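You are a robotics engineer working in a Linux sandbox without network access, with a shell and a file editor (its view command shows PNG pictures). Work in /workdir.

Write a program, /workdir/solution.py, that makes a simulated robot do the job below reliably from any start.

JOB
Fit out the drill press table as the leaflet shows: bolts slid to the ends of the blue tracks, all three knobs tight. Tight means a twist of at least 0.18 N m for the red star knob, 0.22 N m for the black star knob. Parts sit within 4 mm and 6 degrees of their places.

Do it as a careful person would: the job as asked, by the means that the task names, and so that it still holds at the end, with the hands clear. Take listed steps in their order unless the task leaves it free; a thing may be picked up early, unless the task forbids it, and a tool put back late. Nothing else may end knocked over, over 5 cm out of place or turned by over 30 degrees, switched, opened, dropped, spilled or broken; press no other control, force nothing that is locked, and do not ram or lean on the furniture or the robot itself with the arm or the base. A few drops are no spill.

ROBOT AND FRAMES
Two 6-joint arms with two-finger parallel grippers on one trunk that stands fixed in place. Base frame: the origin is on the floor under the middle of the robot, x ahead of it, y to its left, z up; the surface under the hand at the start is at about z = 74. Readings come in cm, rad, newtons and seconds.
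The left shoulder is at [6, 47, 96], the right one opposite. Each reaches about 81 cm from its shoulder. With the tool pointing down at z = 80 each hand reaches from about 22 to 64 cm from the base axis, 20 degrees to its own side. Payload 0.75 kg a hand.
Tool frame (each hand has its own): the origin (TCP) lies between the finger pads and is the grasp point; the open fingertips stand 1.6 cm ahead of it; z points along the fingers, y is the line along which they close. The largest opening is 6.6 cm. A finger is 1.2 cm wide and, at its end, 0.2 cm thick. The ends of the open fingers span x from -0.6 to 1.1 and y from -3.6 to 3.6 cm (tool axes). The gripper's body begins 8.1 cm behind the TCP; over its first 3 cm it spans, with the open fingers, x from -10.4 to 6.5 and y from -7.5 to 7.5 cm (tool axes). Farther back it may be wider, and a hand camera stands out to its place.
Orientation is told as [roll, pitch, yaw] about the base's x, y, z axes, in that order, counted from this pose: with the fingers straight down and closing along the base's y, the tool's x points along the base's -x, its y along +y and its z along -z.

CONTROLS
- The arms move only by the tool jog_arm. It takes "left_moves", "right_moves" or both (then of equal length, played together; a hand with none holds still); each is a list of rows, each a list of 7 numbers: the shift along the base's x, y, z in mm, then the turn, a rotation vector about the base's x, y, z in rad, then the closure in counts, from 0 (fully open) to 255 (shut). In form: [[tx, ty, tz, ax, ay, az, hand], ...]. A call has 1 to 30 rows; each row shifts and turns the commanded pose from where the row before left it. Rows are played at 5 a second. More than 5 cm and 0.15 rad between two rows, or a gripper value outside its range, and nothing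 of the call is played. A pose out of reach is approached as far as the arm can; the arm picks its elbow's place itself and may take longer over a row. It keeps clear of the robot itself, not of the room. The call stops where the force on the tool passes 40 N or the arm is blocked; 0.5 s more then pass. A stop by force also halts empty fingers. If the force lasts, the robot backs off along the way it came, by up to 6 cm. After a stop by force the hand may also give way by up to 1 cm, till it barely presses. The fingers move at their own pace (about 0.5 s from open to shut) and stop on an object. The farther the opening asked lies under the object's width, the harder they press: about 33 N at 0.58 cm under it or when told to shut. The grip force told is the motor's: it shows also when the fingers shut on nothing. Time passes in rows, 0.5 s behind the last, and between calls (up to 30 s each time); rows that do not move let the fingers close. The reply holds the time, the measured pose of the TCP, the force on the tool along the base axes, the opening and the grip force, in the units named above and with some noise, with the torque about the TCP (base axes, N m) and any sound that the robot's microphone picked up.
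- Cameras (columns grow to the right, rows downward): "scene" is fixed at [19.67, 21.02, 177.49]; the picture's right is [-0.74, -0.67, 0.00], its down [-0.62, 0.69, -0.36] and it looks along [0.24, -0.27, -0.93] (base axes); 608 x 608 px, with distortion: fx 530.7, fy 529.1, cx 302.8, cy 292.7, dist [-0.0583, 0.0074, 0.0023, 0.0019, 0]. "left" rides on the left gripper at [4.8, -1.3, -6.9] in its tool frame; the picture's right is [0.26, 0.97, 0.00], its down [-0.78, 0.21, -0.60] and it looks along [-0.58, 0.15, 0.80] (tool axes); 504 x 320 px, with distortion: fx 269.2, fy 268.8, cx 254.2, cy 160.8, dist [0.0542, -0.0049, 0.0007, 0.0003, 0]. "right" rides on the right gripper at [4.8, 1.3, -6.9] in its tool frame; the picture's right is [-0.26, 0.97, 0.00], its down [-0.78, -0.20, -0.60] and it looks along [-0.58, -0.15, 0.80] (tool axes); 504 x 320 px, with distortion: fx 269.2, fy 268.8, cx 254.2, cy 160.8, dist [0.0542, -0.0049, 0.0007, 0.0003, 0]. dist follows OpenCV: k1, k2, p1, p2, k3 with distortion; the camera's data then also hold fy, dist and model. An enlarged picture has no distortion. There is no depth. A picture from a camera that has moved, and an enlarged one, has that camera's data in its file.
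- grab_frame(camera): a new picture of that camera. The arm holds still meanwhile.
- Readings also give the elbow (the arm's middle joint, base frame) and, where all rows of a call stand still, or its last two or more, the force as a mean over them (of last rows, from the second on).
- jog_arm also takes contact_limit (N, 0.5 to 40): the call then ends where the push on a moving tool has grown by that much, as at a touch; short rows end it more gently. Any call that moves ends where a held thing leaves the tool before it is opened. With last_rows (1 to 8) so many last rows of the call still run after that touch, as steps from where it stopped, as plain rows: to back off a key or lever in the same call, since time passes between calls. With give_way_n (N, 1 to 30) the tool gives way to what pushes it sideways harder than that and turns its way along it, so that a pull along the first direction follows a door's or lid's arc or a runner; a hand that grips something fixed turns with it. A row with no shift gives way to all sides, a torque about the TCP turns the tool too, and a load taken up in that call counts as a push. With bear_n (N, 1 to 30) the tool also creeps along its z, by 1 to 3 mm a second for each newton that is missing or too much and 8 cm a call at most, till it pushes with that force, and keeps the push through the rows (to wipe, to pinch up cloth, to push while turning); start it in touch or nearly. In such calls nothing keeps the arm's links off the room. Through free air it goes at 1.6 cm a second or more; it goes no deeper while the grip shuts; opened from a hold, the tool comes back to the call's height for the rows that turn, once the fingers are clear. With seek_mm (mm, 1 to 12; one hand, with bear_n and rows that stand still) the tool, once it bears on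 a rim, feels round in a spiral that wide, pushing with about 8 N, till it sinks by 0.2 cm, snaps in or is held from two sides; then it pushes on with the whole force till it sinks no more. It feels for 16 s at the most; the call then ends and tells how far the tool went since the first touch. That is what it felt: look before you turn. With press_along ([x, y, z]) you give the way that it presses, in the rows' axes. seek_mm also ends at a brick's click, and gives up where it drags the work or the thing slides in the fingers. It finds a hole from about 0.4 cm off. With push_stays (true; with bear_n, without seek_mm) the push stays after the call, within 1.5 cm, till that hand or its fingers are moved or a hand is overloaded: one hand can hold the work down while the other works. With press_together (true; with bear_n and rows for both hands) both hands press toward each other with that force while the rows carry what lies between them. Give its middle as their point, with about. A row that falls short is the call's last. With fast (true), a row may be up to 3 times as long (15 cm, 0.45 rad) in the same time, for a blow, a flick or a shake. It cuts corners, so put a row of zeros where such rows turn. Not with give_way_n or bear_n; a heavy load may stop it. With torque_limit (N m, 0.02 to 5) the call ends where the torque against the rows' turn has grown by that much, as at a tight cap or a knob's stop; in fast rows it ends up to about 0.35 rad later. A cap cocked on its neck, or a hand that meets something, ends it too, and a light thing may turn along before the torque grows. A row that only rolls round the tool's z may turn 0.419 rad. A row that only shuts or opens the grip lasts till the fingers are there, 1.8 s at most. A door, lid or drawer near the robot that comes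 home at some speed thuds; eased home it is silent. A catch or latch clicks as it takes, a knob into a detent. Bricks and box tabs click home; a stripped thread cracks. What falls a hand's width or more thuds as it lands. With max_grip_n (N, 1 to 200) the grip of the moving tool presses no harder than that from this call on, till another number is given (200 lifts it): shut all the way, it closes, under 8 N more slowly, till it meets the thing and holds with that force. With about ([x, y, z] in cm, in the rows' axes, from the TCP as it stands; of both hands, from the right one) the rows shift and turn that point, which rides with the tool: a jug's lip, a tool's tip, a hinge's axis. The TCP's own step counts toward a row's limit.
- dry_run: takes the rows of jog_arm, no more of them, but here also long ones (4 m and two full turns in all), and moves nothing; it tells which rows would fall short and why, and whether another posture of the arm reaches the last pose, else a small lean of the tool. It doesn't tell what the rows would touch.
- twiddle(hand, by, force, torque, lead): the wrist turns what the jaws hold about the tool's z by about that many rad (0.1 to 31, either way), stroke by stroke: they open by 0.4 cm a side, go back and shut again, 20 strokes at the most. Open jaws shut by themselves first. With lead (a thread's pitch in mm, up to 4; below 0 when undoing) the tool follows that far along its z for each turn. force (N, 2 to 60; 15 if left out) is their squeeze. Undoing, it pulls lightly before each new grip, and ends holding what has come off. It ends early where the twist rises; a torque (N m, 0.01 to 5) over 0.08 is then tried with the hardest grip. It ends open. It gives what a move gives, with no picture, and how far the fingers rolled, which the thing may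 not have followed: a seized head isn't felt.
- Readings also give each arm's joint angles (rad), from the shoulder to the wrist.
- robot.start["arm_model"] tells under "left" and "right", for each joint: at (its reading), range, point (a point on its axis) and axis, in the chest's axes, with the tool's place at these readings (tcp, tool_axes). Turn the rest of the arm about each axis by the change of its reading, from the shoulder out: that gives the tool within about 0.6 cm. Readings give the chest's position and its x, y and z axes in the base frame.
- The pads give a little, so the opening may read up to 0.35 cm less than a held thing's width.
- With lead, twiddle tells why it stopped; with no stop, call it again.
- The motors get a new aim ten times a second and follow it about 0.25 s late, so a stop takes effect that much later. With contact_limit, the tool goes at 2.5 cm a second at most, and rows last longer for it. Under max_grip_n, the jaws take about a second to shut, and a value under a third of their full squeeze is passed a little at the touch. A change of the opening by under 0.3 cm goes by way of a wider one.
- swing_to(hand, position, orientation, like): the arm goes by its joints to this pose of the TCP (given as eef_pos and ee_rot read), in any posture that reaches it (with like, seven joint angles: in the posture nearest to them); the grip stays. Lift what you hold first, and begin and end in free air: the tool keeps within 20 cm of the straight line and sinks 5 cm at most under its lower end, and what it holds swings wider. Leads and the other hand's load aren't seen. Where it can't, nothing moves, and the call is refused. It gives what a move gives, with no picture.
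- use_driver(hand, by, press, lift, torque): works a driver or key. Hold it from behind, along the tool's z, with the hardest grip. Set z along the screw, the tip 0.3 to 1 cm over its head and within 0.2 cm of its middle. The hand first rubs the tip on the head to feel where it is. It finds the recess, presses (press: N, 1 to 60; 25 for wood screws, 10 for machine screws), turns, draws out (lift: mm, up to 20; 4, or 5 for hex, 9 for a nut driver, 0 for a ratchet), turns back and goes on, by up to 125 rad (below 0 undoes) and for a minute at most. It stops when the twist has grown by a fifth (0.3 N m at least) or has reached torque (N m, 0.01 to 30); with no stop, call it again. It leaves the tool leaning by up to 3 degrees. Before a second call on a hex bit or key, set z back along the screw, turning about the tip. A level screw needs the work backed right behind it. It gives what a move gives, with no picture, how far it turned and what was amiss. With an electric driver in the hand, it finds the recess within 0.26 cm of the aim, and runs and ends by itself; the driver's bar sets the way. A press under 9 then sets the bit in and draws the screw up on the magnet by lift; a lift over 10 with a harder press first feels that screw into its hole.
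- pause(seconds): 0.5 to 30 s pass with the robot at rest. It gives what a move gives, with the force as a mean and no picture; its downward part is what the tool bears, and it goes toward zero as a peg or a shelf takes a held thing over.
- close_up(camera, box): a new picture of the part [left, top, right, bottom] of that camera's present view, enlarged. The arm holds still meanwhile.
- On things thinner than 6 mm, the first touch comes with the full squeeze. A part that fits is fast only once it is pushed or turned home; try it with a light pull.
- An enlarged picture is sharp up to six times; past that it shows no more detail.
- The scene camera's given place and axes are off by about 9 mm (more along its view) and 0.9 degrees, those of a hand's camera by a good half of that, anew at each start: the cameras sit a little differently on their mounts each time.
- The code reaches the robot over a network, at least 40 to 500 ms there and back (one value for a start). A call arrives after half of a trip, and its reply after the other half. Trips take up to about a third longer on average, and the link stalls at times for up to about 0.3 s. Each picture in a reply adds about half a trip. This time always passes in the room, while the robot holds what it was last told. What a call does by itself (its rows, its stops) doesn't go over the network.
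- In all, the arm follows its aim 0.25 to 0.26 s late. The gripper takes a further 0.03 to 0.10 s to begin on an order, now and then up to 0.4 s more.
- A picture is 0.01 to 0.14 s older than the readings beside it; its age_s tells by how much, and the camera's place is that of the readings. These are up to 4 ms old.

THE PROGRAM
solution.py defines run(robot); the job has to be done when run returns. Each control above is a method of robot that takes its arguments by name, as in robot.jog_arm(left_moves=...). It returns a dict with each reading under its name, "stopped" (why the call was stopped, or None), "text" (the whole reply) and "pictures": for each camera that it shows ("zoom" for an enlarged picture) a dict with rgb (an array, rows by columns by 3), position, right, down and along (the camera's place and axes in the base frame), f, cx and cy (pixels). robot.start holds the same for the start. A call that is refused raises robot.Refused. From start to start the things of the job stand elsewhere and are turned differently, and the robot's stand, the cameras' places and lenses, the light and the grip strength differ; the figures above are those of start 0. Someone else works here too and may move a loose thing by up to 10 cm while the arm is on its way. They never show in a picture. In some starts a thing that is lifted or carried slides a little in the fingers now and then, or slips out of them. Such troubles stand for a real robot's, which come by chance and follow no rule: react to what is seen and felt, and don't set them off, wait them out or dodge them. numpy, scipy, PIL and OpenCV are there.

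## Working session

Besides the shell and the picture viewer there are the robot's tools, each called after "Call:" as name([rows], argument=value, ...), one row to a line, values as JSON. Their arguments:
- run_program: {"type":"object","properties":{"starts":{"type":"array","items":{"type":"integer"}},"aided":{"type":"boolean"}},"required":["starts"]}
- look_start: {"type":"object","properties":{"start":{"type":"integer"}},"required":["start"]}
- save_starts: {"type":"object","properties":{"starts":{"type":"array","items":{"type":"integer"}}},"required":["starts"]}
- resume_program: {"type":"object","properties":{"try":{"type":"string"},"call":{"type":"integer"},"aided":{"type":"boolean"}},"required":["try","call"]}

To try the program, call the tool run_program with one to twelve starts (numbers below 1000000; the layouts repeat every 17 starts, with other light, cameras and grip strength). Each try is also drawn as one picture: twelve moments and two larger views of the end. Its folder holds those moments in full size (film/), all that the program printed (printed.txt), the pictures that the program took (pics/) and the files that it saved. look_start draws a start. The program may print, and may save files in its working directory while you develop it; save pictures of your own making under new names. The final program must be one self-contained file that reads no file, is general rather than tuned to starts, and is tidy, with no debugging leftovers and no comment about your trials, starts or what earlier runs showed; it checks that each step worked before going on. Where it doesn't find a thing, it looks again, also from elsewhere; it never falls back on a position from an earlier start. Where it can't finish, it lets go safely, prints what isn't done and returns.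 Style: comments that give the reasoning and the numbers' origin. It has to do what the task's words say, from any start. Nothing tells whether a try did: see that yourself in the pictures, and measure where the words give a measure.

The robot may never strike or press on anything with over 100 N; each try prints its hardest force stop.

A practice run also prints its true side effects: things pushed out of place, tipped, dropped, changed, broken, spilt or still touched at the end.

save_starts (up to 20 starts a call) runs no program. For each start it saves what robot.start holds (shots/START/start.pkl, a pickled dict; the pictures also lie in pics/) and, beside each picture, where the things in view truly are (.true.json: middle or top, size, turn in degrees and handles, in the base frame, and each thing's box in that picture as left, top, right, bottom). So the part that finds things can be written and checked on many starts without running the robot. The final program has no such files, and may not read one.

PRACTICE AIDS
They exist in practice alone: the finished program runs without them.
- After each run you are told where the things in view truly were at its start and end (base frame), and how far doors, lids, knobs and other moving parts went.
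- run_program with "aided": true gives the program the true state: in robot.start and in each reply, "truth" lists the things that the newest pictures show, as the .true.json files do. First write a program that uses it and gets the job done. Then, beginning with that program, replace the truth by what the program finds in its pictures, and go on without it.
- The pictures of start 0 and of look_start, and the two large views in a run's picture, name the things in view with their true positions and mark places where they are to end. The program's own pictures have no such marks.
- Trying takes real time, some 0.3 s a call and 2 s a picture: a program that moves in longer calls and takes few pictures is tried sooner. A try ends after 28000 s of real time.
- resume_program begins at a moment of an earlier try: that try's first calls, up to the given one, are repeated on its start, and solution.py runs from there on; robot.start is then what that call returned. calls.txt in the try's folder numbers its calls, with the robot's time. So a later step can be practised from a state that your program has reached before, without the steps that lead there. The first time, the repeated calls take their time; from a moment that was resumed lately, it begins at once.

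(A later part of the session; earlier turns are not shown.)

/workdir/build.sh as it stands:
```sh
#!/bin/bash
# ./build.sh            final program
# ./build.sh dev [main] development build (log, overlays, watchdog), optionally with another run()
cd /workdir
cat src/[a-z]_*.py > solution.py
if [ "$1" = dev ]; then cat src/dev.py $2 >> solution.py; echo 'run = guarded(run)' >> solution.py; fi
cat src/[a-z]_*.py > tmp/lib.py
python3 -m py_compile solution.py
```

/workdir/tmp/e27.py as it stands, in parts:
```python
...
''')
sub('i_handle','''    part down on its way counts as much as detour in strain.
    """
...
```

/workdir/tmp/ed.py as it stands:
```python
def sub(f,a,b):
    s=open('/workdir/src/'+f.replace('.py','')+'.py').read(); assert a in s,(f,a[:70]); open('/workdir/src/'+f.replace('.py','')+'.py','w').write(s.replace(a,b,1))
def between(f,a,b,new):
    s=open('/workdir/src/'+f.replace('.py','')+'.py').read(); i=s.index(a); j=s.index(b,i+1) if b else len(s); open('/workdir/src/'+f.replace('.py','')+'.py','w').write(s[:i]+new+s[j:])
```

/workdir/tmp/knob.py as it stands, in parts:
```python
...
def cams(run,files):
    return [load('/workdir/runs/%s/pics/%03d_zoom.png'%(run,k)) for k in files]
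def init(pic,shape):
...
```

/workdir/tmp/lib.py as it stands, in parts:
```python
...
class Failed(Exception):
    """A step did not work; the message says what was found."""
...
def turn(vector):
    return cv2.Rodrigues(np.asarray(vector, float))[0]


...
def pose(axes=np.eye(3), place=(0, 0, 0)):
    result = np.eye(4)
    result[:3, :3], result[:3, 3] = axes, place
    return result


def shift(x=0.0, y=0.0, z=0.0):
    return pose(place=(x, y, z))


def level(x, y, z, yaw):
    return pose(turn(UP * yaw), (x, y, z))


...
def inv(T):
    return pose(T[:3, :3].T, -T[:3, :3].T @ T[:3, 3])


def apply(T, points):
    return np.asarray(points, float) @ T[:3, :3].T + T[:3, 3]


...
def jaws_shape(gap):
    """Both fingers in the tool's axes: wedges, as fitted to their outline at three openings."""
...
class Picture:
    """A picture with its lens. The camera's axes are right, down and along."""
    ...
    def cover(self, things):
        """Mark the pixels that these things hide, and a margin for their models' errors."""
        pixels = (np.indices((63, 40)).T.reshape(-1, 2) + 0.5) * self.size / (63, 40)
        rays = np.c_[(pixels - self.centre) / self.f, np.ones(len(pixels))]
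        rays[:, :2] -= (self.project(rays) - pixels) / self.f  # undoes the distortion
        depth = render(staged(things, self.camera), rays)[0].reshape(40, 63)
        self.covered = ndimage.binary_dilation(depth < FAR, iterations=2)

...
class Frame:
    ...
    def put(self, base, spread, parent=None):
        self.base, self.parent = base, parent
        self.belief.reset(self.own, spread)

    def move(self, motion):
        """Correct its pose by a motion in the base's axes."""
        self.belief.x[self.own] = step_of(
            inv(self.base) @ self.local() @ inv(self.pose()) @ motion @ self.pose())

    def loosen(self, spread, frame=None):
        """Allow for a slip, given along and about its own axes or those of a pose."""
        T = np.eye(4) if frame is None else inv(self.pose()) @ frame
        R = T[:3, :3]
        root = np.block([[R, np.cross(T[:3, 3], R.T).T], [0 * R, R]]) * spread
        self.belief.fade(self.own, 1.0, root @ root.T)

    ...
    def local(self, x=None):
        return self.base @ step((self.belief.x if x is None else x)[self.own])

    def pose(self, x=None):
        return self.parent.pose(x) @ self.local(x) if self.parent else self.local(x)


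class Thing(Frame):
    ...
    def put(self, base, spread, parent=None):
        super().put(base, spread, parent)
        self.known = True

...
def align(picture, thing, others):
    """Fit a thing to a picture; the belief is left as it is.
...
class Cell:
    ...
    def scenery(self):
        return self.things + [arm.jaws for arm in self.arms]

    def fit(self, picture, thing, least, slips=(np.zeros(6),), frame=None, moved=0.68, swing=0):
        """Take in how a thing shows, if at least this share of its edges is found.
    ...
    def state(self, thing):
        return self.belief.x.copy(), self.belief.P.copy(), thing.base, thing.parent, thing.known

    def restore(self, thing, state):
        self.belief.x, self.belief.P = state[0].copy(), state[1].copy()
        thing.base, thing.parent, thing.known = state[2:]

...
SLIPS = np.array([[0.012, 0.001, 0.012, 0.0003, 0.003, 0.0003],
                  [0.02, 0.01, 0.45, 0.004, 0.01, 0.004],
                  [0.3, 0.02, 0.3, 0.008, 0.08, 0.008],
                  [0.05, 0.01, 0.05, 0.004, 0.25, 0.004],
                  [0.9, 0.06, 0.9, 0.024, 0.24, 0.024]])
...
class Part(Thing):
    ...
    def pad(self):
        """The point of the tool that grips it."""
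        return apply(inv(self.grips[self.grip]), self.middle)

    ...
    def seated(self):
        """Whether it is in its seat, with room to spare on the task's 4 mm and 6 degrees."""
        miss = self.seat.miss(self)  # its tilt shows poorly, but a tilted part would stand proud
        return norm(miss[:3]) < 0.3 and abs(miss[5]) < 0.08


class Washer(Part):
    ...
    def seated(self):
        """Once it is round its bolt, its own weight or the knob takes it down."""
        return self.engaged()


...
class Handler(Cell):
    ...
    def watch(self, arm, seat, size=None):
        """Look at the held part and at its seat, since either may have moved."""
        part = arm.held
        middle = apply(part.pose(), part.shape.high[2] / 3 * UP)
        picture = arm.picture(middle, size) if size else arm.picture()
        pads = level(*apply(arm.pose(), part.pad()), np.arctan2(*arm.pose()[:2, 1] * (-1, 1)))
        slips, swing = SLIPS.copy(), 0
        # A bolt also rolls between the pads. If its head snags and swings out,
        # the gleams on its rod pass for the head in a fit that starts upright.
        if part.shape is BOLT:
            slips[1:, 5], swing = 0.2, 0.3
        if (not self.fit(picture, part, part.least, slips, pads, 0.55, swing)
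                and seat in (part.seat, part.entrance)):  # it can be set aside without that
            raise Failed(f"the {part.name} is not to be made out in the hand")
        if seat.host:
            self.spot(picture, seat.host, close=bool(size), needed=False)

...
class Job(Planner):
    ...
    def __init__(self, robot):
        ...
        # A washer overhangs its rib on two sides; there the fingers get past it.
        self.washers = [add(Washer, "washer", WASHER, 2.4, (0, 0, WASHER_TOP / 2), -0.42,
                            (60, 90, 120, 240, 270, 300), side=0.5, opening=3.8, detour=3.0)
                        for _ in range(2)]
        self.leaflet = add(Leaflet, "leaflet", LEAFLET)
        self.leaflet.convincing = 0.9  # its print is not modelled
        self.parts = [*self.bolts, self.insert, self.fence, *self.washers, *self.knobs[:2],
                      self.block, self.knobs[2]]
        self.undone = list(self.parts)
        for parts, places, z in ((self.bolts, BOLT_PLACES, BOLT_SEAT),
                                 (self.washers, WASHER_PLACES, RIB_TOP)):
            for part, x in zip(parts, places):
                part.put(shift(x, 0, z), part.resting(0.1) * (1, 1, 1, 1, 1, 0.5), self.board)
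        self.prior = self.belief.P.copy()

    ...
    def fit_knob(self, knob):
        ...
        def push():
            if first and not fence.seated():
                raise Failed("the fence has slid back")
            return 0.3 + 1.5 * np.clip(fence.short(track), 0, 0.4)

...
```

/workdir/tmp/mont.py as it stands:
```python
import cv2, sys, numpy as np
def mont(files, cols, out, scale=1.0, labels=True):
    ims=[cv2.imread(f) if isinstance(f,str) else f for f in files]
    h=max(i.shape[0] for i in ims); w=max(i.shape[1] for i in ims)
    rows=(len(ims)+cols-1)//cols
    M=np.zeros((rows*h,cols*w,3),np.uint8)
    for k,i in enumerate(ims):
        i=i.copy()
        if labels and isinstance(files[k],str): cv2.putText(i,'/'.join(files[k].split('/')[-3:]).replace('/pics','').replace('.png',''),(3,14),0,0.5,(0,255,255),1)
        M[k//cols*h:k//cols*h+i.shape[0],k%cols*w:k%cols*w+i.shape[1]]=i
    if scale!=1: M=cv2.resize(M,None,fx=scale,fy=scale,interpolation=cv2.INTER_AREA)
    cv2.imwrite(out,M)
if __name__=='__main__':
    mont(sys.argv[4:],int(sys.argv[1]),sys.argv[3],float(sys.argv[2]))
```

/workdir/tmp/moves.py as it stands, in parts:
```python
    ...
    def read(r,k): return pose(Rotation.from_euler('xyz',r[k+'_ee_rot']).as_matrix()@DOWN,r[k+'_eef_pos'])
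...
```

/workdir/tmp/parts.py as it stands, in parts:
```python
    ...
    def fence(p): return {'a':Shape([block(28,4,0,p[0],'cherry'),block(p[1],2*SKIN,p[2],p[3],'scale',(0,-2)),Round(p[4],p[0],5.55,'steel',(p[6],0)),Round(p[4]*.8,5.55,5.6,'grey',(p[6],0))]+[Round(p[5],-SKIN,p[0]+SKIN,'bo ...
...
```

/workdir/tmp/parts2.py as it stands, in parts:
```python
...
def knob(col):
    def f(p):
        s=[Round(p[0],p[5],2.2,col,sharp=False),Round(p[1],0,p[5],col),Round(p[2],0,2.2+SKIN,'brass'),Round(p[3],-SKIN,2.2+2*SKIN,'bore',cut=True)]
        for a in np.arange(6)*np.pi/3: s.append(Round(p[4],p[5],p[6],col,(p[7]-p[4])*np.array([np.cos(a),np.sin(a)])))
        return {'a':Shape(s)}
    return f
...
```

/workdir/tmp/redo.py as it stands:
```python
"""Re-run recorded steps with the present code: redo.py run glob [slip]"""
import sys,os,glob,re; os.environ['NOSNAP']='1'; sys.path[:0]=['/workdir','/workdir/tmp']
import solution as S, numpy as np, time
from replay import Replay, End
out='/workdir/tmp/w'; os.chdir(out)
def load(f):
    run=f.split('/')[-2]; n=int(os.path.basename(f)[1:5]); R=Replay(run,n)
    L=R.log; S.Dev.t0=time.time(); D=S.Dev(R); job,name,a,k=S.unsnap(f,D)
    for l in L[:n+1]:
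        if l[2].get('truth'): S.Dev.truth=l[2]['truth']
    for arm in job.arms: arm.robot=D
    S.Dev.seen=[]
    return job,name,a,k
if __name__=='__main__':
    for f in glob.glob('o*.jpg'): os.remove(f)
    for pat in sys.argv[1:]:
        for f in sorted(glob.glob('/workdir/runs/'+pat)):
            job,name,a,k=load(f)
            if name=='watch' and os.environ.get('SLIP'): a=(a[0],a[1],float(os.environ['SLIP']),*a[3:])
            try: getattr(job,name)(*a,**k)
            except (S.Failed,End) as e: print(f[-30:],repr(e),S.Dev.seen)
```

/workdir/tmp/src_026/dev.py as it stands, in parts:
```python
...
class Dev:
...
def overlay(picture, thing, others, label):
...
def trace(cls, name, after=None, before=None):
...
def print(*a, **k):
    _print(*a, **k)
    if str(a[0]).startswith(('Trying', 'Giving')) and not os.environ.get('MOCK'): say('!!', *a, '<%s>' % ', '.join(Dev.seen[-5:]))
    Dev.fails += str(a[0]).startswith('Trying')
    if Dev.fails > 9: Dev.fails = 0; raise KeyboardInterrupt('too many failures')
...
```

View /workdir/tmp/m522.png

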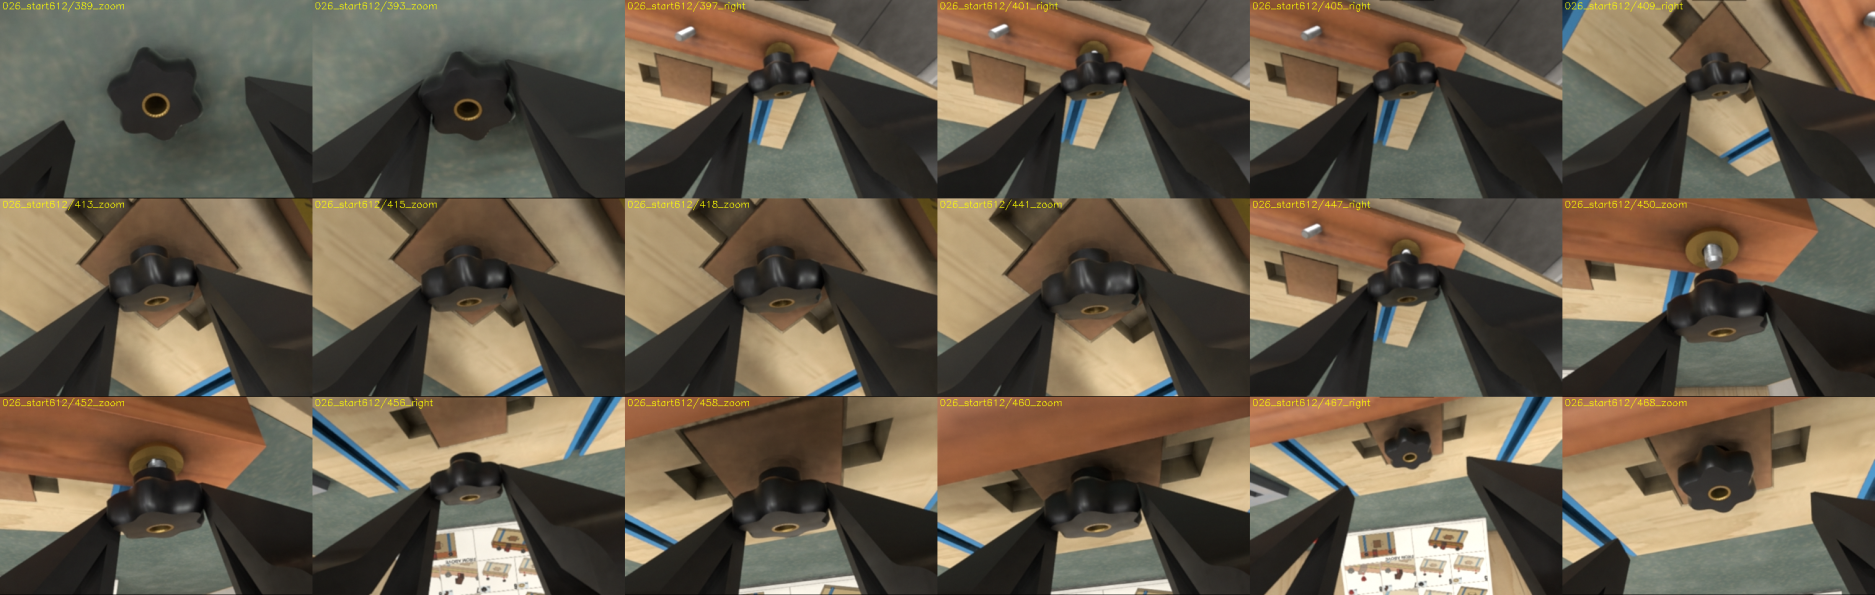

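```bash
cd /workdir; cat > tmp/e29.py <<'E'
from ed import *
sub('k_job','''            if first and not fence.seated():
                raise Failed("the fence has slid back")
''','''            # The view between strokes shows little of the table and may err again
            # and again. So it stops the work only twice; the check at the end remains.
            if first and not fence.seated() and self.alarms < 2:
                self.alarms += 1
                raise Failed("the fence seems to have slid back")
''')
sub('k_job','''        self.undone = list(self.parts)
''','''        self.undone, self.alarms = list(self.parts), 0
''')
sub('i_handle','''        slips, swing = SLIPS.copy(), 0
''','''        # A knob that slips may swing by half a radian, with its foot towards the camera.
        slips, swing = SLIPS.copy(), 0.5 * isinstance(part, Knob)
''')
E
PYTHONPATH=tmp python3 tmp/e29.py; ./build.sh dev; cat > tmp/t21.py <<'E'
import sys; sys.path.insert(0,'/workdir/tmp')
from redo import *
import json; from PIL import Image
l=[l for l in open('/workdir/runs/024_start408/trace.txt') if 'watch' in l and 'black knob bel' in l][0]
f=glob.glob('/workdir/runs/024_start408/s%04d_watch.pkl'%(int(l[1:].split()[0])-1))[0]
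for run,grip,tests in (('026_start612','393_zoom',['397_right','401_right','405_right','484_right']),('025_start524','477_zoom',['481_right','629_right'])):
    job,name,a,k=load(f); arm=a[0]; knob=arm.held; d='/workdir/runs/%s/pics/'%run
    def pic(n,cover):
        data=json.load(open(d+n+'.json')); data['rgb']=np.array(Image.open(d+n+'.png').convert('RGB')); p=S.Picture(data,arm.camera); p.cover(cover); return p
    names=[os.path.basename(x)[:-4] for x in sorted(glob.glob(d+'0*.png'))]; i=[j for j,n in enumerate(names) if 'right' in n][1]
    arm.camera.put(arm.mount,[0.38,0.3,0.6,0.005,0.005,0.005],arm); shape=arm.jaws.shape
    for t in job.things: t.known=False
    for n,g in ((names[i],6.6),(names[i+1],2.5)):
        arm.jaws.shape=S.jaws_shape(g); job.fit(pic(n,[]),arm.jaws,0.7)
    arm.jaws.shape=shape; knob.put(knob.local(),[.1,.05,.1,.02,.03,.04],arm); knob.known=True
    job.fit(pic(grip,[arm.jaws]),knob,0.55); print(S.Dev.seen); st=job.state(knob)
    pads=S.level(*S.apply(arm.pose(),knob.pad()),np.arctan2(*arm.pose()[:2,1]*(-1,1)))
    for n in tests:
        for sw in (0.5,-0.5):
            job.restore(knob,st); S.Dev.seen=[]; r=job.fit(pic(n,[arm.jaws]),knob,0.37,S.SLIPS,pads,0.55,sw); print(n,sw,r,S.Dev.seen,knob.local()[:2,2])
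E
timeout 200 python3 tmp/t21.py
```

```text
['finge 1.00', 'finge 0.99', 'black 0.80']
397_right 0.5 False ['black 0.08 0.16 0.20 0.20 0.12 0.22'] [0.04 0.  ]
397_right -0.5 False ['black 0.08 0.16 0.20 0.20 0.12 0.13'] [0.04 0.  ]
401_right 0.5 False ['black 0.07 0.16 0.19 0.13 0.21 0.22'] [0.04 0.  ]
401_right -0.5 False ['black 0.07 0.16 0.19 0.13 0.21 0.11'] [0.04 0.  ]
405_right 0.5 False ['black 0.08 0.16 0.13 0.12 0.14 0.23'] [0.04 0.  ]
405_right -0.5 False ['black 0.08 0.16 0.13 0.12 0.14 0.11'] [0.04 0.  ]
484_right 0.5 True ['black 0.45 0.59 0.59 0.59 0.60 0.55'] [0.03 0.01]
484_right -0.5 True ['black 0.45 0.59 0.59 0.59 0.60 0.33'] [0.03 0.01]
['finge 1.00', 'finge 1.00', 'black 0.79']
481_right 0.5 False ['black 0.28 0.24 0.51 0.29 0.47 0.45'] [0.04 0.01]
481_right -0.5 False ['black 0.28 0.24 0.51 0.29 0.47 0.24'] [0.04 0.01]
629_right 0.5 True ['black 0.50 0.49 0.51 0.50 0.52 0.52'] [0.04 0.01]
629_right -0.5 True ['black 0.50 0.49 0.51 0.50 0.52 0.29'] [0.04 0.01]
```

```bash
cd /workdir; python3 - <<'E'
s=open('tmp/t21.py').read(); i=s.index('    for n in tests:')
s=s[:i]+'''    for n in tests[:2]:
        for sw in (0.3,0.5,0.7,0.9):
            o=[]
            for dz,sl in ((0,2),(0,4),(-0.5,2)):
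                job.restore(knob,st); knob.move(S.shift(z=dz)@pads@S.pose(S.turn([0,sw,0]))@S.inv(pads)); knob.loosen(S.SLIPS[sl],pads); p=pic(n,[arm.jaws])
                sh,job.belief.x,job.belief.P=S.align(p,knob,job.scenery()); o.append('%.2f t%.2f %s'%(sh or 0,knob.local()[0,2],S.apply(knob.local(),knob.middle)-knob.pad()))
                if sw==0.5 and dz: S.overlay(p,knob,job.scenery(),n); os.rename('o%s.jpg'%p.tag,'k_%s.jpg'%n)
            print(n,sw,o)
'''
open('tmp/t22.py','w').write(s)
E
timeout 250 python3 tmp/t22.py; python3 tmp/mont.py 2 1.5 tmp/m522.png tmp/w/k_*.jpg
```

```text
['finge 1.00', 'finge 0.99', 'black 0.80']
397_right 0.3 ['0.24 t-0.23 [-1.05 -0.03  0.54]', '0.24 t-0.24 [-0.99 -0.    0.6 ]', '0.21 t-0.22 [-0.97 -0.05  1.06]']
397_right 0.5 ['0.22 t-0.71 [-1.08 -0.08  0.47]', '0.29 t-0.64 [ 0.05 -0.05  1.4 ]', '0.35 t-0.54 [-0.88 -0.12  1.28]']
397_right 0.7 ['0.28 t-0.64 [-0.08 -0.11  1.53]', '0.38 t-0.87 [-0.59 -0.11  1.87]', '0.33 t-0.71 [-0.31 -0.08  0.79]']
397_right 0.9 ['0.39 t-0.76 [ 0.5  -0.1   0.77]', '0.21 t-0.93 [ 0.97 -0.21  1.23]', '0.27 t-0.80 [-0.23 -0.1   1.04]']
401_right 0.3 ['0.20 t-0.24 [-1.05 -0.03  0.52]', '0.27 t-0.23 [-0.99 -0.01  0.62]', '0.31 t-0.28 [-1.   -0.04  0.84]']
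401_right 0.5 ['0.22 t-0.64 [-1.12 -0.05  0.62]', '0.33 t-0.58 [ 0.01 -0.07  1.42]', '0.34 t-0.56 [-0.   -0.08  1.46]']
401_right 0.7 ['0.29 t-0.62 [-0.   -0.09  1.48]', '0.39 t-0.69 [ 0.01 -0.08  1.49]', '0.27 t-0.62 [-0.   -0.08  1.48]']
401_right 0.9 ['0.24 t-0.81 [ 0.62 -0.09  0.65]', '0.26 t-0.80 [ 0.59 -0.08  0.72]', '0.25 t-0.81 [-0.89 -0.1   0.32]']
['finge 1.00', 'finge 1.00', 'black 0.79']
481_right 0.3 ['0.44 t-0.23 [-0.2  -0.07  0.4 ]', '0.49 t-0.34 [-0.34 -0.1   0.4 ]', '0.44 t-0.23 [-0.21 -0.07  0.41]']
481_right 0.5 ['0.45 t-0.36 [-0.17 -0.06  0.33]', '0.39 t-0.51 [-0.51 -0.01  0.62]', '0.46 t-0.35 [-0.17 -0.07  0.34]']
481_right 0.7 ['0.47 t-0.39 [-0.17 -0.07  0.37]', '0.43 t-0.36 [-0.17 -0.07  0.34]', '0.48 t-0.39 [-0.17 -0.07  0.34]']
481_right 0.9 ['0.24 t-0.75 [ 0.28 -0.1   0.29]', '0.30 t-0.77 [-1.23 -0.15  0.49]', '0.36 t-0.67 [-0.56 -0.04  0.78]']
629_right 0.3 ['0.53 t0.00 [ 0.01 -0.04 -0.24]', '0.52 t0.01 [ 0.02 -0.03 -0.25]', '0.52 t0.00 [ 0.01 -0.04 -0.23]']
629_right 0.5 ['0.52 t-0.03 [ 0.01 -0.04 -0.2 ]', '0.52 t0.00 [-0.   -0.02 -0.2 ]', '0.54 t-0.17 [ 0.04 -0.04 -0.18]']
629_right 0.7 ['0.50 t-0.27 [-0.04 -0.09  0.01]', '0.50 t-0.25 [-0.   -0.07 -0.1 ]', '0.30 t-0.69 [-0.36 -0.04  0.12]']
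629_right 0.9 ['0.33 t-0.69 [-0.66  0.    0.14]', '0.30 t-0.95 [-0.57 -0.01  0.31]', '0.37 t-0.71 [-0.61 -0.01  0.09]']
```

View /workdir/tmp/m522.png

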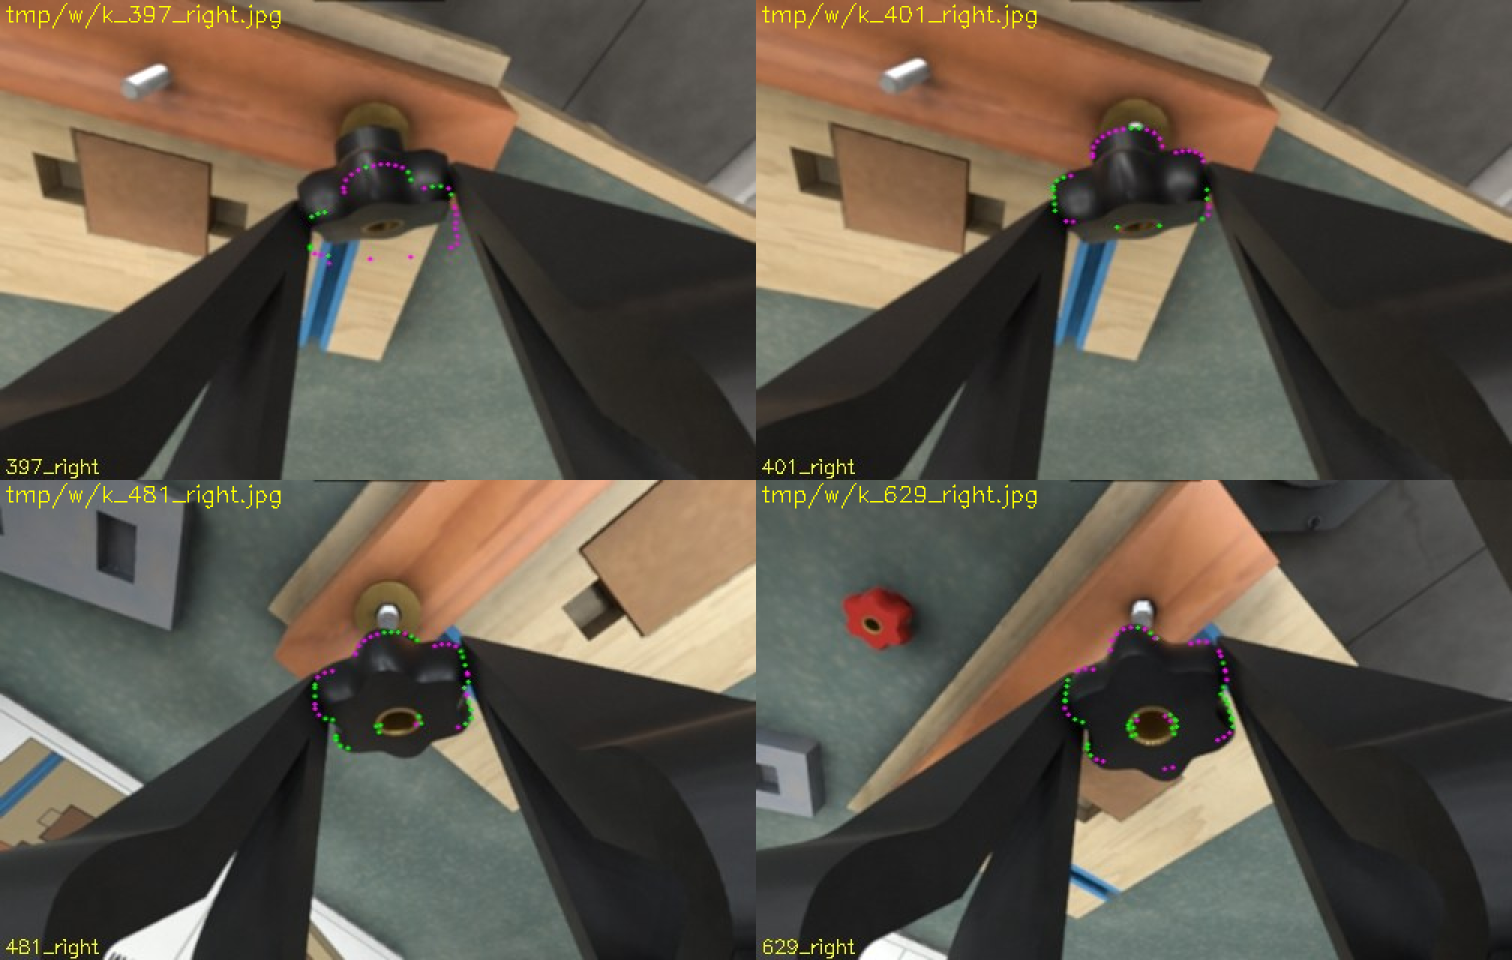

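```bash
cd /workdir; cp tmp/src_026/i_handle.py src/i_handle.py; ./build.sh; diff tmp/solution_026.py solution.py; awk 'length>100' solution.py | wc -l; python3 -c "import solution"; grep -n -i "open(\|truth\|pickle\|imwrite\|debug\|trial run\|start [0-9]" solution.py | head; wc -l solution.py; cp solution.py tmp/solution_027.py
```

```text
2160c2160
<         self.undone = list(self.parts)
---
>         self.undone, self.alarms = list(self.parts), 0
2492,2493c2492,2496
<             if first and not fence.seated():
<                 raise Failed("the fence has slid back")
---
>             # The view between strokes shows little of the table and may err again
>             # and again. So it stops the work only twice; the check at the end remains.
>             if first and not fence.seated() and self.alarms < 2:
>                 self.alarms += 1
>                 raise Failed("the fence seems to have slid back")
0
2674 solution.py
```

Call:
run_program(starts=[714,716,717,719,721,723,725,726,727,728,729,730])

```text
start 714: the program ran to its end; ended at 1490 s after 717 calls; force stops 0; side effects: none; picture: runs/027_start714/film.png
truly, at the start (base frame, cm): drill press table middle [50.6, 2.0, 75.2], turned 98.0 degrees; square insert middle [49.4, 42.8, 74.7], turned -101.0 degrees; cherry fence middle [52.8, 25.4, 76.8], turned 1.0 degrees; stop block middle [35.6, 36.4, 75.9], turned -108.0 degrees; track bolt middle [43.7, -24.2, 77.2], turned -73.0 degrees; wide washer middle [46.6, -33.7, 76.3], turned -73.0 degrees; track bolt middle [45.2, -29.0, 77.2], turned -73.0 degrees; wide washer middle [48.1, -38.5, 76.3], turned -73.0 degrees; red star knob middle [71.0, -31.1, 75.1], turned 85.0 degrees; black star knob middle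 [55.3, -27.5, 75.1], turned 0.0 degrees; black star knob middle [33.1, -37.7, 75.1], turned -88.0 degrees; hardware board middle [45.9, -31.3, 75.1], turned -73.0 degrees
truly, at the end (base frame, cm): drill press table middle [33.3, -5.9, 75.2], turned 98.0 degrees; square insert middle [34.5, -5.8, 75.7], turned 98.0 degrees; cherry fence middle [27.1, -6.8, 79.2], turned 98.0 degrees; stop block middle [26.9, -4.4, 79.3], turned -82.0 degrees; wide washer middle [25.9, 2.6, 80.1], turned -26.0 degrees; wide washer middle [28.4, -16.2, 80.1], turned -38.0 degrees; red star knob middle [26.8, -4.3, 82.3], turned 11.0 degrees; black star knob middle [25.9, 2.6, 81.3], turned 6.0 degrees; black star knob middle [28.5, -16.2, 81.3], turned -122.0 degrees; oak tool handle middle [49.5, -85.6, 80.5], turned -90.0 degrees; maple tool handle middle [49.5, -91.2, 80.5], turned -90.0 degrees; ebony tool handle middle [49.5, -96.8, 80.5], turned -90.0 degrees
All parts are in place and the knobs are tight.

start 716: the program ran to its end; ended at 1616 s after 816 calls; force stops 0; side effects: none; picture: runs/027_start716/film.png
truly, at the start (base frame, cm): drill press table middle [49.2, 22.6, 75.2], turned 100.0 degrees; square insert middle [60.9, 50.2, 74.7], turned 161.0 degrees; cherry fence middle [40.9, 59.8, 76.8], turned -109.0 degrees; stop block middle [30.0, 32.7, 75.9], turned 53.0 degrees; track bolt middle [42.4, -3.6, 77.2], turned -110.0 degrees; wide washer middle [39.0, -13.0, 76.3], turned -110.0 degrees; track bolt middle [40.7, -8.3, 77.2], turned -110.0 degrees; wide washer middle [37.3, -17.7, 76.3], turned -110.0 degrees; red star knob middle [26.6, -28.7, 75.1], turned -161.0 degrees; black star knob middle [33.3, 6.1,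 75.1], turned -82.0 degrees; black star knob middle [53.9, -6.4, 75.1], turned 71.0 degrees; hardware board middle [39.8, -10.7, 75.1], turned -110.0 degrees
truly, at the end (base frame, cm): drill press table middle [31.6, 15.5, 75.2], turned 99.0 degrees; cherry fence middle [25.5, 14.5, 79.2], turned 99.0 degrees; stop block middle [25.2, 17.0, 79.3], turned 99.0 degrees; wide washer middle [24.0, 23.9, 80.1], turned -121.0 degrees; wide washer middle [27.0, 5.1, 80.1], turned -92.0 degrees; red star knob middle [25.1, 17.0, 82.3], turned -174.0 degrees; black star knob middle [24.0, 23.9, 81.3], turned -120.0 degrees; black star knob middle [27.0, 5.1, 81.3], turned 61.0 degrees; oak tool handle middle [44.5, -70.6, 80.5], turned -90.0 degrees; maple tool handle middle [44.5, -76.2, 80.5], turned -90.0 degrees; ebony tool handle middle [44.5, -81.8, 80.5], turned -90.0 degrees; drying board middle [44.5, -79.0, 74.8], turned -90.0 degrees; padauk tool handle middle [44.5, -87.4, 80.5], turned -90.0 degrees
All parts are in place and the knobs are tight.

start 717: the program ran to its end; ended at 1776 s after 844 calls; force stops 0; side effects: none; picture: runs/027_start717/film.png
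truly, at the start (base frame, cm): drill press table middle [47.8, 10.3, 75.2], turned -109.0 degrees; square insert middle [36.5, 49.6, 74.7], turned 48.0 degrees; cherry fence middle [54.6, 34.8, 76.8], turned -165.0 degrees; stop block middle [51.7, 47.0, 75.9], turned 110.0 degrees; track bolt middle [52.5, -10.5, 77.2], turned -90.0 degrees; wide washer middle [52.5, -20.5, 76.3], turned -90.0 degrees; track bolt middle [52.5, -15.5, 77.2], turned -90.0 degrees; wide washer middle [52.5, -25.5, 76.3], turned -90.0 degrees; red star knob middle [43.6, -28.8, 75.1], turned -26.0 degrees; black star knob middle [69.5, -23.9, 75.1], turned 111.0 degrees; black star knob middle [31.0, -17.9, 75.1], turned -41.0 degrees; hardware board middle [52.5, -18.0, 75.1], turned -90.0 degrees; fence leaflet middle [80.4, 17.0, 87.3], turned -89.0 degrees
truly, at the end (base frame, cm): drill press table middle [38.5, 14.2, 75.2], turned -110.0 degrees; square insert middle [37.4, 14.7, 75.7], turned -20.0 degrees; cherry fence middle [44.3, 12.1, 79.2], turned -109.0 degrees; stop block middle [43.5, 9.7, 79.3], turned 71.0 degrees; wide washer middle [41.2, 3.1, 80.1], turned -12.0 degrees; red star knob middle [43.5, 9.7, 82.3], turned -17.0 degrees; black star knob middle [41.1, 3.2, 81.3], turned -177.0 degrees; black star knob middle [47.5, 21.1, 81.3], turned -84.0 degrees; oak tool handle middle [49.5, -75.6, 80.5], turned -90.0 degrees; maple tool handle middle [49.5, -81.2, 80.5], turned -90.0 degrees; ebony tool handle middle [49.5, -86.8, 80.5], turned -90.0 degrees; drying board middle [49.5, -84.0, 74.8], turned -90.0 degrees; padauk tool handle middle [49.5, -92.4, 80.5], turned -90.0 degrees
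All parts are in place and the knobs are tight.

start 719: the program ran to its end; ended at 1563 s after 771 calls; force stops 0; side effects: none; picture: runs/027_start719/film.png
truly, at the start (base frame, cm): drill press table middle [55.0, -4.1, 75.2], turned -94.0 degrees; square insert middle [50.4, 34.4, 74.7], turned -140.0 degrees; cherry fence middle [41.4, 18.0, 76.8], turned -8.0 degrees; stop block middle [60.4, 21.7, 75.9], turned -163.0 degrees; track bolt middle [46.6, -23.3, 77.2], turned -90.0 degrees; wide washer middle [46.7, -33.3, 76.3], turned -90.0 degrees; track bolt middle [46.7, -28.3, 77.2], turned -90.0 degrees; wide washer middle [46.7, -38.3, 76.3], turned -90.0 degrees; red star knob middle [36.0, -9.6, 75.1], turned -38.0 degrees; black star knob middle [38.1, -40.7, 75.1], turned 111.0 degrees; black star knob middle [44.9, -44.6, 75.1], turned 6.0 degrees; hardware board middle [46.7, -30.8, 75.1], turned -90.0 degrees
truly, at the end (base frame, cm): drill press table middle [37.0, -2.6, 75.2], turned -93.0 degrees; square insert middle [35.9, -2.5, 75.7], turned 177.0 degrees; cherry fence middle [43.2, -2.9, 79.2], turned -92.0 degrees; stop block middle [43.1, -5.3, 79.3], turned 88.0 degrees; wide washer middle [42.8, -12.4, 80.1], turned -35.0 degrees; red star knob middle [43.1, -5.4, 82.3], turned -59.0 degrees; black star knob middle [43.6, 6.6, 81.3], turned 154.0 degrees; black star knob middle [42.8, -12.4, 81.3], turned -10.0 degrees; oak tool handle middle [49.5, -90.6, 80.5], turned -90.0 degrees; maple tool handle middle [49.5, -96.2, 80.5], turned -90.0 degrees
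Trying again: the fence is not where it was.
Trying again: the fence is not where it was.
Trying again: the black knob is not where it was.
All parts are in place and the knobs are tight.

start 721: the program ran to its end; ended at 1484 s after 768 calls; force stops 0; side effects: none; picture: runs/027_start721/film.png
truly, at the start (base frame, cm): drill press table middle [53.5, 0.0, 75.2], turned -91.0 degrees; square insert middle [55.9, 41.4, 74.7], turned 128.0 degrees; cherry fence middle [46.3, 20.2, 76.8], turned -170.0 degrees; stop block middle [63.9, 32.2, 75.9], turned 177.0 degrees; track bolt middle [54.0, -21.5, 77.2], turned -72.0 degrees; wide washer middle [57.1, -31.0, 76.3], turned -72.0 degrees; track bolt middle [55.5, -26.2, 77.2], turned -72.0 degrees; wide washer middle [58.7, -35.7, 76.3], turned -72.0 degrees; red star knob middle [40.5, -17.9, 75.1], turned -91.0 degrees; black star knob middle [42.1, -35.0, 75.1], turned -133.0 degrees; black star knob middle [30.6, -30.0, 75.1], turned 142.0 degrees; hardware board middle [56.3, -28.6, 75.1], turned -72.0 degrees
truly, at the end (base frame, cm): drill press table middle [37.2, -1.9, 75.2], turned -94.0 degrees; square insert middle [36.0, -1.9, 75.7], turned -3.0 degrees; cherry fence middle [43.5, -2.4, 79.2], turned -94.0 degrees; stop block middle [43.2, -5.0, 79.3], turned 86.0 degrees; wide washer middle [42.9, -11.9, 80.1], turned -38.0 degrees; red star knob middle [43.3, -4.9, 82.3], turned -119.0 degrees; black star knob middle [42.8, -11.8, 81.3], turned 176.0 degrees; black star knob middle [44.0, 7.1, 81.3], turned -162.0 degrees; oak tool handle middle [49.5, -85.6, 80.5], turned -90.0 degrees; maple tool handle middle [49.5, -91.2, 80.5], turned -90.0 degrees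; ebony tool handle middle [49.5, -96.8, 80.5], turned -90.0 degrees; drying board middle [49.5, -94.0, 74.8], turned -90.0 degrees
All parts are in place and the knobs are tight.

start 723: the program ran to its end; ended at 1707 s after 860 calls; force stops 0; side effects: none; picture: runs/027_start723/film.png
truly, at the start (base frame, cm): drill press table middle [45.0, 3.9, 75.2], turned 58.0 degrees; square insert middle [32.8, 25.8, 74.7], turned 72.0 degrees; cherry fence middle [53.4, 27.5, 76.8], turned -5.0 degrees; stop block middle [55.0, 41.9, 75.9], turned 5.0 degrees; track bolt middle [55.9, -18.5, 77.2], turned -91.0 degrees; wide washer middle [55.6, -28.5, 76.3], turned -91.0 degrees; track bolt middle [55.8, -23.5, 77.2], turned -91.0 degrees; wide washer middle [55.5, -33.5, 76.3], turned -91.0 degrees; red star knob middle [39.0, -27.3, 75.1], turned -67.0 degrees; black star knob middle [45.9, -29.6, 75.1], turned -5.0 degrees; black star knob middle [44.4, -39.9, 75.1], turned 148.0 degrees; hardware board middle [55.7, -26.0, 75.1], turned -91.0 degrees
truly, at the end (base frame, cm): drill press table middle [40.5, 8.3, 75.2], turned 52.0 degrees; square insert middle [41.4, 7.5, 75.7], turned 52.0 degrees; cherry fence middle [35.6, 12.2, 79.2], turned 52.0 degrees; stop block middle [37.2, 14.3, 79.3], turned 52.0 degrees; wide washer middle [29.7, 4.8, 80.1], turned -51.0 degrees; red star knob middle [37.2, 14.2, 82.3], turned -100.0 degrees; black star knob middle [41.5, 19.6, 81.3], turned 21.0 degrees; black star knob middle [29.7, 4.7, 81.3], turned 155.0 degrees; oak tool handle middle [49.5, -85.6, 80.5], turned -90.0 degrees; maple tool handle middle [49.5, -91.2, 80.5], turned -90.0 degrees
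Trying again: the bolt is not where it was.
All parts are in place and the knobs are tight.

start 725: the program ran to its end; ended at 1594 s after 825 calls; force stops 0; side effects: none; picture: runs/027_start725/film.png
truly, at the start (base frame, cm): drill press table middle [47.6, 1.9, 75.2], turned -166.0 degrees; square insert middle [38.9, 35.0, 74.7], turned 10.0 degrees; cherry fence middle [51.6, 22.6, 76.8], turned -162.0 degrees; stop block middle [57.4, 33.2, 75.9], turned 73.0 degrees; track bolt middle [47.5, -25.1, 77.2], turned -88.0 degrees; wide washer middle [47.9, -35.1, 76.3], turned -88.0 degrees; track bolt middle [47.7, -30.1, 77.2], turned -88.0 degrees; wide washer middle [48.1, -40.1, 76.3], turned -88.0 degrees; red star knob middle [61.9, -18.9, 75.1], turned -167.0 degrees; black star knob middle [30.4, -36.3, 75.1], turned 97.0 degrees; black star knob middle [38.1, -38.0, 75.1], turned 53.0 degrees; hardware board middle [47.8, -32.6, 75.1], turned -88.0 degrees
truly, at the end (base frame, cm): drill press table middle [39.3, -10.7, 75.2], turned -167.0 degrees; square insert middle [38.9, -9.5, 75.7], turned -166.0 degrees; cherry fence middle [40.7, -16.7, 79.2], turned -167.0 degrees; stop block middle [38.3, -17.2, 79.3], turned 13.0 degrees; wide washer middle [49.9, -14.6, 80.1], turned -106.0 degrees; wide washer middle [31.4, -19.0, 80.1], turned -31.0 degrees; red star knob middle [38.2, -17.3, 82.3], turned 106.0 degrees; black star knob middle [49.9, -14.5, 81.3], turned 68.0 degrees; black star knob middle [31.4, -18.9, 81.3], turned 98.0 degrees; oak tool handle middle [49.5, -85.6, 80.5], turned -90.0 degrees; maple tool handle middle [49.5, -91.2, 80.5], turned -90.0 degrees
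Trying again: the table is not where it was.
All parts are in place and the knobs are tight.

start 726: the program ran to its end; ended at 1537 s after 758 calls; force stops 0; side effects: none; picture: runs/027_start726/film.png
truly, at the start (base frame, cm): drill press table middle [51.6, -2.5, 75.2], turned 178.0 degrees; square insert middle [46.6, 21.3, 74.7], turned -99.0 degrees; cherry fence middle [62.1, 26.9, 76.8], turned 81.0 degrees; stop block middle [32.0, 23.7, 75.9], turned 47.0 degrees; track bolt middle [57.2, -20.6, 77.2], turned -64.0 degrees; wide washer middle [61.6, -29.7, 76.3], turned -64.0 degrees; track bolt middle [59.4, -25.1, 77.2], turned -64.0 degrees; wide washer middle [63.7, -34.2, 76.3], turned -64.0 degrees; red star knob middle [31.2, -22.9, 75.1], turned 175.0 degrees; black star knob middle [45.1, -43.3, 75.1], turned 93.0 degrees; black star knob middle [45.8, -23.2, 75.1], turned 176.0 degrees; hardware board middle [60.5, -27.4, 75.1], turned -64.0 degrees
truly, at the end (base frame, cm): drill press table middle [38.8, -8.5, 75.2], turned 177.0 degrees; square insert middle [38.9, -7.3, 75.7], turned 177.0 degrees; cherry fence middle [38.4, -14.7, 79.2], turned 177.0 degrees; stop block middle [35.8, -14.6, 79.3], turned -3.0 degrees; wide washer middle [29.0, -14.2, 80.1], turned -17.0 degrees; wide washer middle [47.9, -15.2, 80.1], turned -65.0 degrees; red star knob middle [35.9, -14.6, 82.3], turned 118.0 degrees; black star knob middle [47.9, -15.2, 81.3], turned 60.0 degrees; black star knob middle [29.0, -14.1, 81.3], turned 127.0 degrees; oak tool handle middle [49.5, -85.6, 80.5], turned -90.0 degrees; maple tool handle middle [49.5, -91.2, 80.5], turned -90.0 degrees
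Trying again: the fence is not where it was.
All parts are in place and the knobs are tight.

start 727: the program ran to its end; ended at 1615 s after 781 calls; force stops 0; side effects: none; picture: runs/027_start727/film.png
truly, at the start (base frame, cm): drill press table middle [48.1, 8.1, 75.2], turned 79.0 degrees; square insert middle [61.4, 31.3, 74.7], turned 7.0 degrees; cherry fence middle [47.9, 42.3, 76.8], turned -96.0 degrees; stop block middle [39.2, 39.7, 75.9], turned 155.0 degrees; track bolt middle [58.2, -16.2, 77.2], turned -102.0 degrees; wide washer middle [56.1, -26.0, 76.3], turned -102.0 degrees; track bolt middle [57.1, -21.1, 77.2], turned -102.0 degrees; wide washer middle [55.0, -30.9, 76.3], turned -102.0 degrees; red star knob middle [35.3, -20.0, 75.1], turned 20.0 degrees; black star knob middle [44.9, -29.6, 75.1], turned 30.0 degrees; black star knob middle [38.9, -43.0, 75.1], turned -178.0 degrees; hardware board middle [56.6, -23.6, 75.1], turned -102.0 degrees
truly, at the end (base frame, cm): drill press table middle [38.1, -11.0, 75.2], turned 81.0 degrees; square insert middle [39.3, -11.2, 75.7], turned -9.0 degrees; cherry fence middle [32.0, -10.1, 79.2], turned 81.0 degrees; stop block middle [32.4, -7.7, 79.3], turned 81.0 degrees; wide washer middle [33.5, -0.7, 80.1], turned -9.0 degrees; wide washer middle [30.5, -19.4, 80.1], turned -68.0 degrees; red star knob middle [32.4, -7.6, 82.3], turned 56.0 degrees; black star knob middle [33.5, -0.7, 81.3], turned -7.0 degrees; black star knob middle [30.5, -19.4, 81.3], turned 167.0 degrees; oak tool handle middle [54.5, -80.6, 80.5], turned -90.0 degrees; maple tool handle middle [54.5, -86.2, 80.5], turned -90.0 degrees
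All parts are in place and the knobs are tight.

start 728: the program ran to its end; ended at 1667 s after 779 calls; force stops 2, the hardest at 40 N; side effects: none; picture: runs/027_start728/film.png
truly, at the start (base frame, cm): drill press table middle [48.3, 9.6, 75.2], turned -180.0 degrees; square insert middle [58.1, 43.6, 74.7], turned -126.0 degrees; cherry fence middle [64.3, 29.8, 76.8], turned -158.0 degrees; stop block middle [37.0, 36.1, 75.9], turned 125.0 degrees; track bolt middle [54.0, -20.5, 77.2], turned -66.0 degrees; wide washer middle [58.1, -29.7, 76.3], turned -66.0 degrees; track bolt middle [56.0, -25.1, 77.2], turned -66.0 degrees; wide washer middle [60.1, -34.3, 76.3], turned -66.0 degrees; red star knob middle [41.8, -5.4, 75.1], turned 44.0 degrees; black star knob middle [40.7, -16.6, 75.1], turned 170.0 degrees; black star knob middle [31.7, -31.2, 75.1], turned -131.0 degrees; hardware board middle [57.0, -27.4, 75.1], turned -66.0 degrees
truly, at the end (base frame, cm): drill press table middle [37.9, -8.0, 75.2], turned -177.0 degrees; square insert middle [37.8, -6.8, 75.7], turned 93.0 degrees; cherry fence middle [38.3, -14.2, 79.2], turned -177.0 degrees; stop block middle [35.7, -14.4, 79.3], turned 3.0 degrees; wide washer middle [28.8, -14.8, 80.1], turned -44.0 degrees; red star knob middle [35.8, -14.4, 82.3], turned 44.0 degrees; black star knob middle [47.8, -13.6, 81.3], turned 151.0 degrees; black star knob middle [28.8, -14.7, 81.3], turned -149.0 degrees; oak tool handle middle [49.5, -85.6, 80.5], turned -90.0 degrees; maple tool handle middle [49.5, -91.2, 80.5], turned -90.0 degrees; ebony tool handle middle [49.5, -96.8, 80.5], turned -90.0 degrees
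All parts are in place and the knobs are tight.

start 729: the program ran to its end; ended at 3405 s after 2032 calls; force stops 1, the hardest at 40 N; side effects: none; picture: runs/027_start729/film.png
truly, at the start (base frame, cm): drill press table middle [51.4, -2.2, 75.2], turned -47.0 degrees; square insert middle [33.9, 40.5, 74.7], turned -90.0 degrees; cherry fence middle [54.9, 22.5, 76.8], turned 167.0 degrees; stop block middle [48.4, 38.5, 75.9], turned 125.0 degrees; track bolt middle [57.7, -24.9, 77.2], turned -99.0 degrees; wide washer middle [56.2, -34.8, 76.3], turned -99.0 degrees; track bolt middle [57.0, -29.8, 77.2], turned -99.0 degrees; wide washer middle [55.5, -39.7, 76.3], turned -99.0 degrees; red star knob middle [44.5, -24.2, 75.1], turned 177.0 degrees; black star knob middle [65.8, -49.6, 75.1], turned -145.0 degrees; black star knob middle [47.1, -44.3, 75.1], turned 81.0 degrees; hardware board middle [56.6, -32.3, 75.1], turned -99.0 degrees
truly, at the end (base frame, cm): drill press table middle [40.6, -10.0, 75.2], turned -50.0 degrees; square insert middle [39.7, -10.9, 75.7], turned -140.0 degrees; cherry fence middle [45.4, -6.0, 79.2], turned -50.0 degrees; stop block middle [47.0, -8.0, 79.3], turned 130.0 degrees; wide washer middle [39.3, 1.3, 80.1], turned -72.0 degrees; wide washer middle [51.5, -13.3, 80.1], turned -63.0 degrees; red star knob middle [47.0, -8.0, 82.3], turned 164.0 degrees; black star knob middle [51.5, -13.3, 81.3], turned -140.0 degrees; black star knob middle [39.2, 1.3, 81.3], turned 35.0 degrees; oak tool handle middle [49.5, -90.6, 80.5], turned -90.0 degrees; maple tool handle middle [49.5, -96.2, 80.5], turned -90.0 degrees
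Trying again: the stop block is not where it was.
Trying again: the fallen stop block could not be gripped.
Trying again: the fallen stop block could not be gripped.
Trying again: the stop block is not to be seen.
Trying again: the stop block is not to be seen.
Trying again: the stop block is not to be seen.
All parts are in place and the knobs are tight.

start 730: the program ran to its end; ended at 1689 s after 867 calls; force stops 0; side effects: none; picture: runs/027_start730/film.png
truly, at the start (base frame, cm): drill press table middle [53.2, -0.1, 75.2], turned 170.0 degrees; square insert middle [41.4, 48.5, 74.7], turned 109.0 degrees; cherry fence middle [54.7, 23.3, 76.8], turned 179.0 degrees; stop block middle [31.7, 23.5, 75.9], turned -150.0 degrees; wide washer middle [60.7, -28.8, 76.3], turned -78.0 degrees; track bolt middle [59.7, -23.9, 77.2], turned -78.0 degrees; wide washer middle [61.7, -33.7, 76.3], turned -78.0 degrees; red star knob middle [46.0, -28.0, 75.1], turned -9.0 degrees; black star knob middle [28.3, -3.3, 75.1], turned 98.0 degrees; black star knob middle [41.1, -44.0, 75.1], turned 176.0 degrees; hardware board middle [60.2, -26.3, 75.1], turned -78.0 degrees
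truly, at the end (base frame, cm): drill press table middle [39.6, -11.9, 75.2], turned 167.0 degrees; square insert middle [39.8, -10.8, 75.7], turned -13.0 degrees; cherry fence middle [38.1, -18.1, 79.2], turned 167.0 degrees; stop block middle [35.6, -17.5, 79.3], turned 167.0 degrees; wide washer middle [28.9, -16.0, 80.1], turned 11.0 degrees; wide washer middle [47.4, -20.3, 80.1], turned -79.0 degrees; red star knob middle [35.7, -17.5, 82.3], turned -36.0 degrees; black star knob middle [29.0, -15.9, 81.3], turned 81.0 degrees; black star knob middle [47.4, -20.2, 81.3], turned -163.0 degrees; oak tool handle middle [49.5, -85.6, 80.5], turned -90.0 degrees; maple tool handle middle [49.5, -91.2, 80.5], turned -90.0 degrees; ebony tool handle middle [49.5, -96.8, 80.5], turned -90.0 degrees
All parts are in place and the knobs are tight.
```

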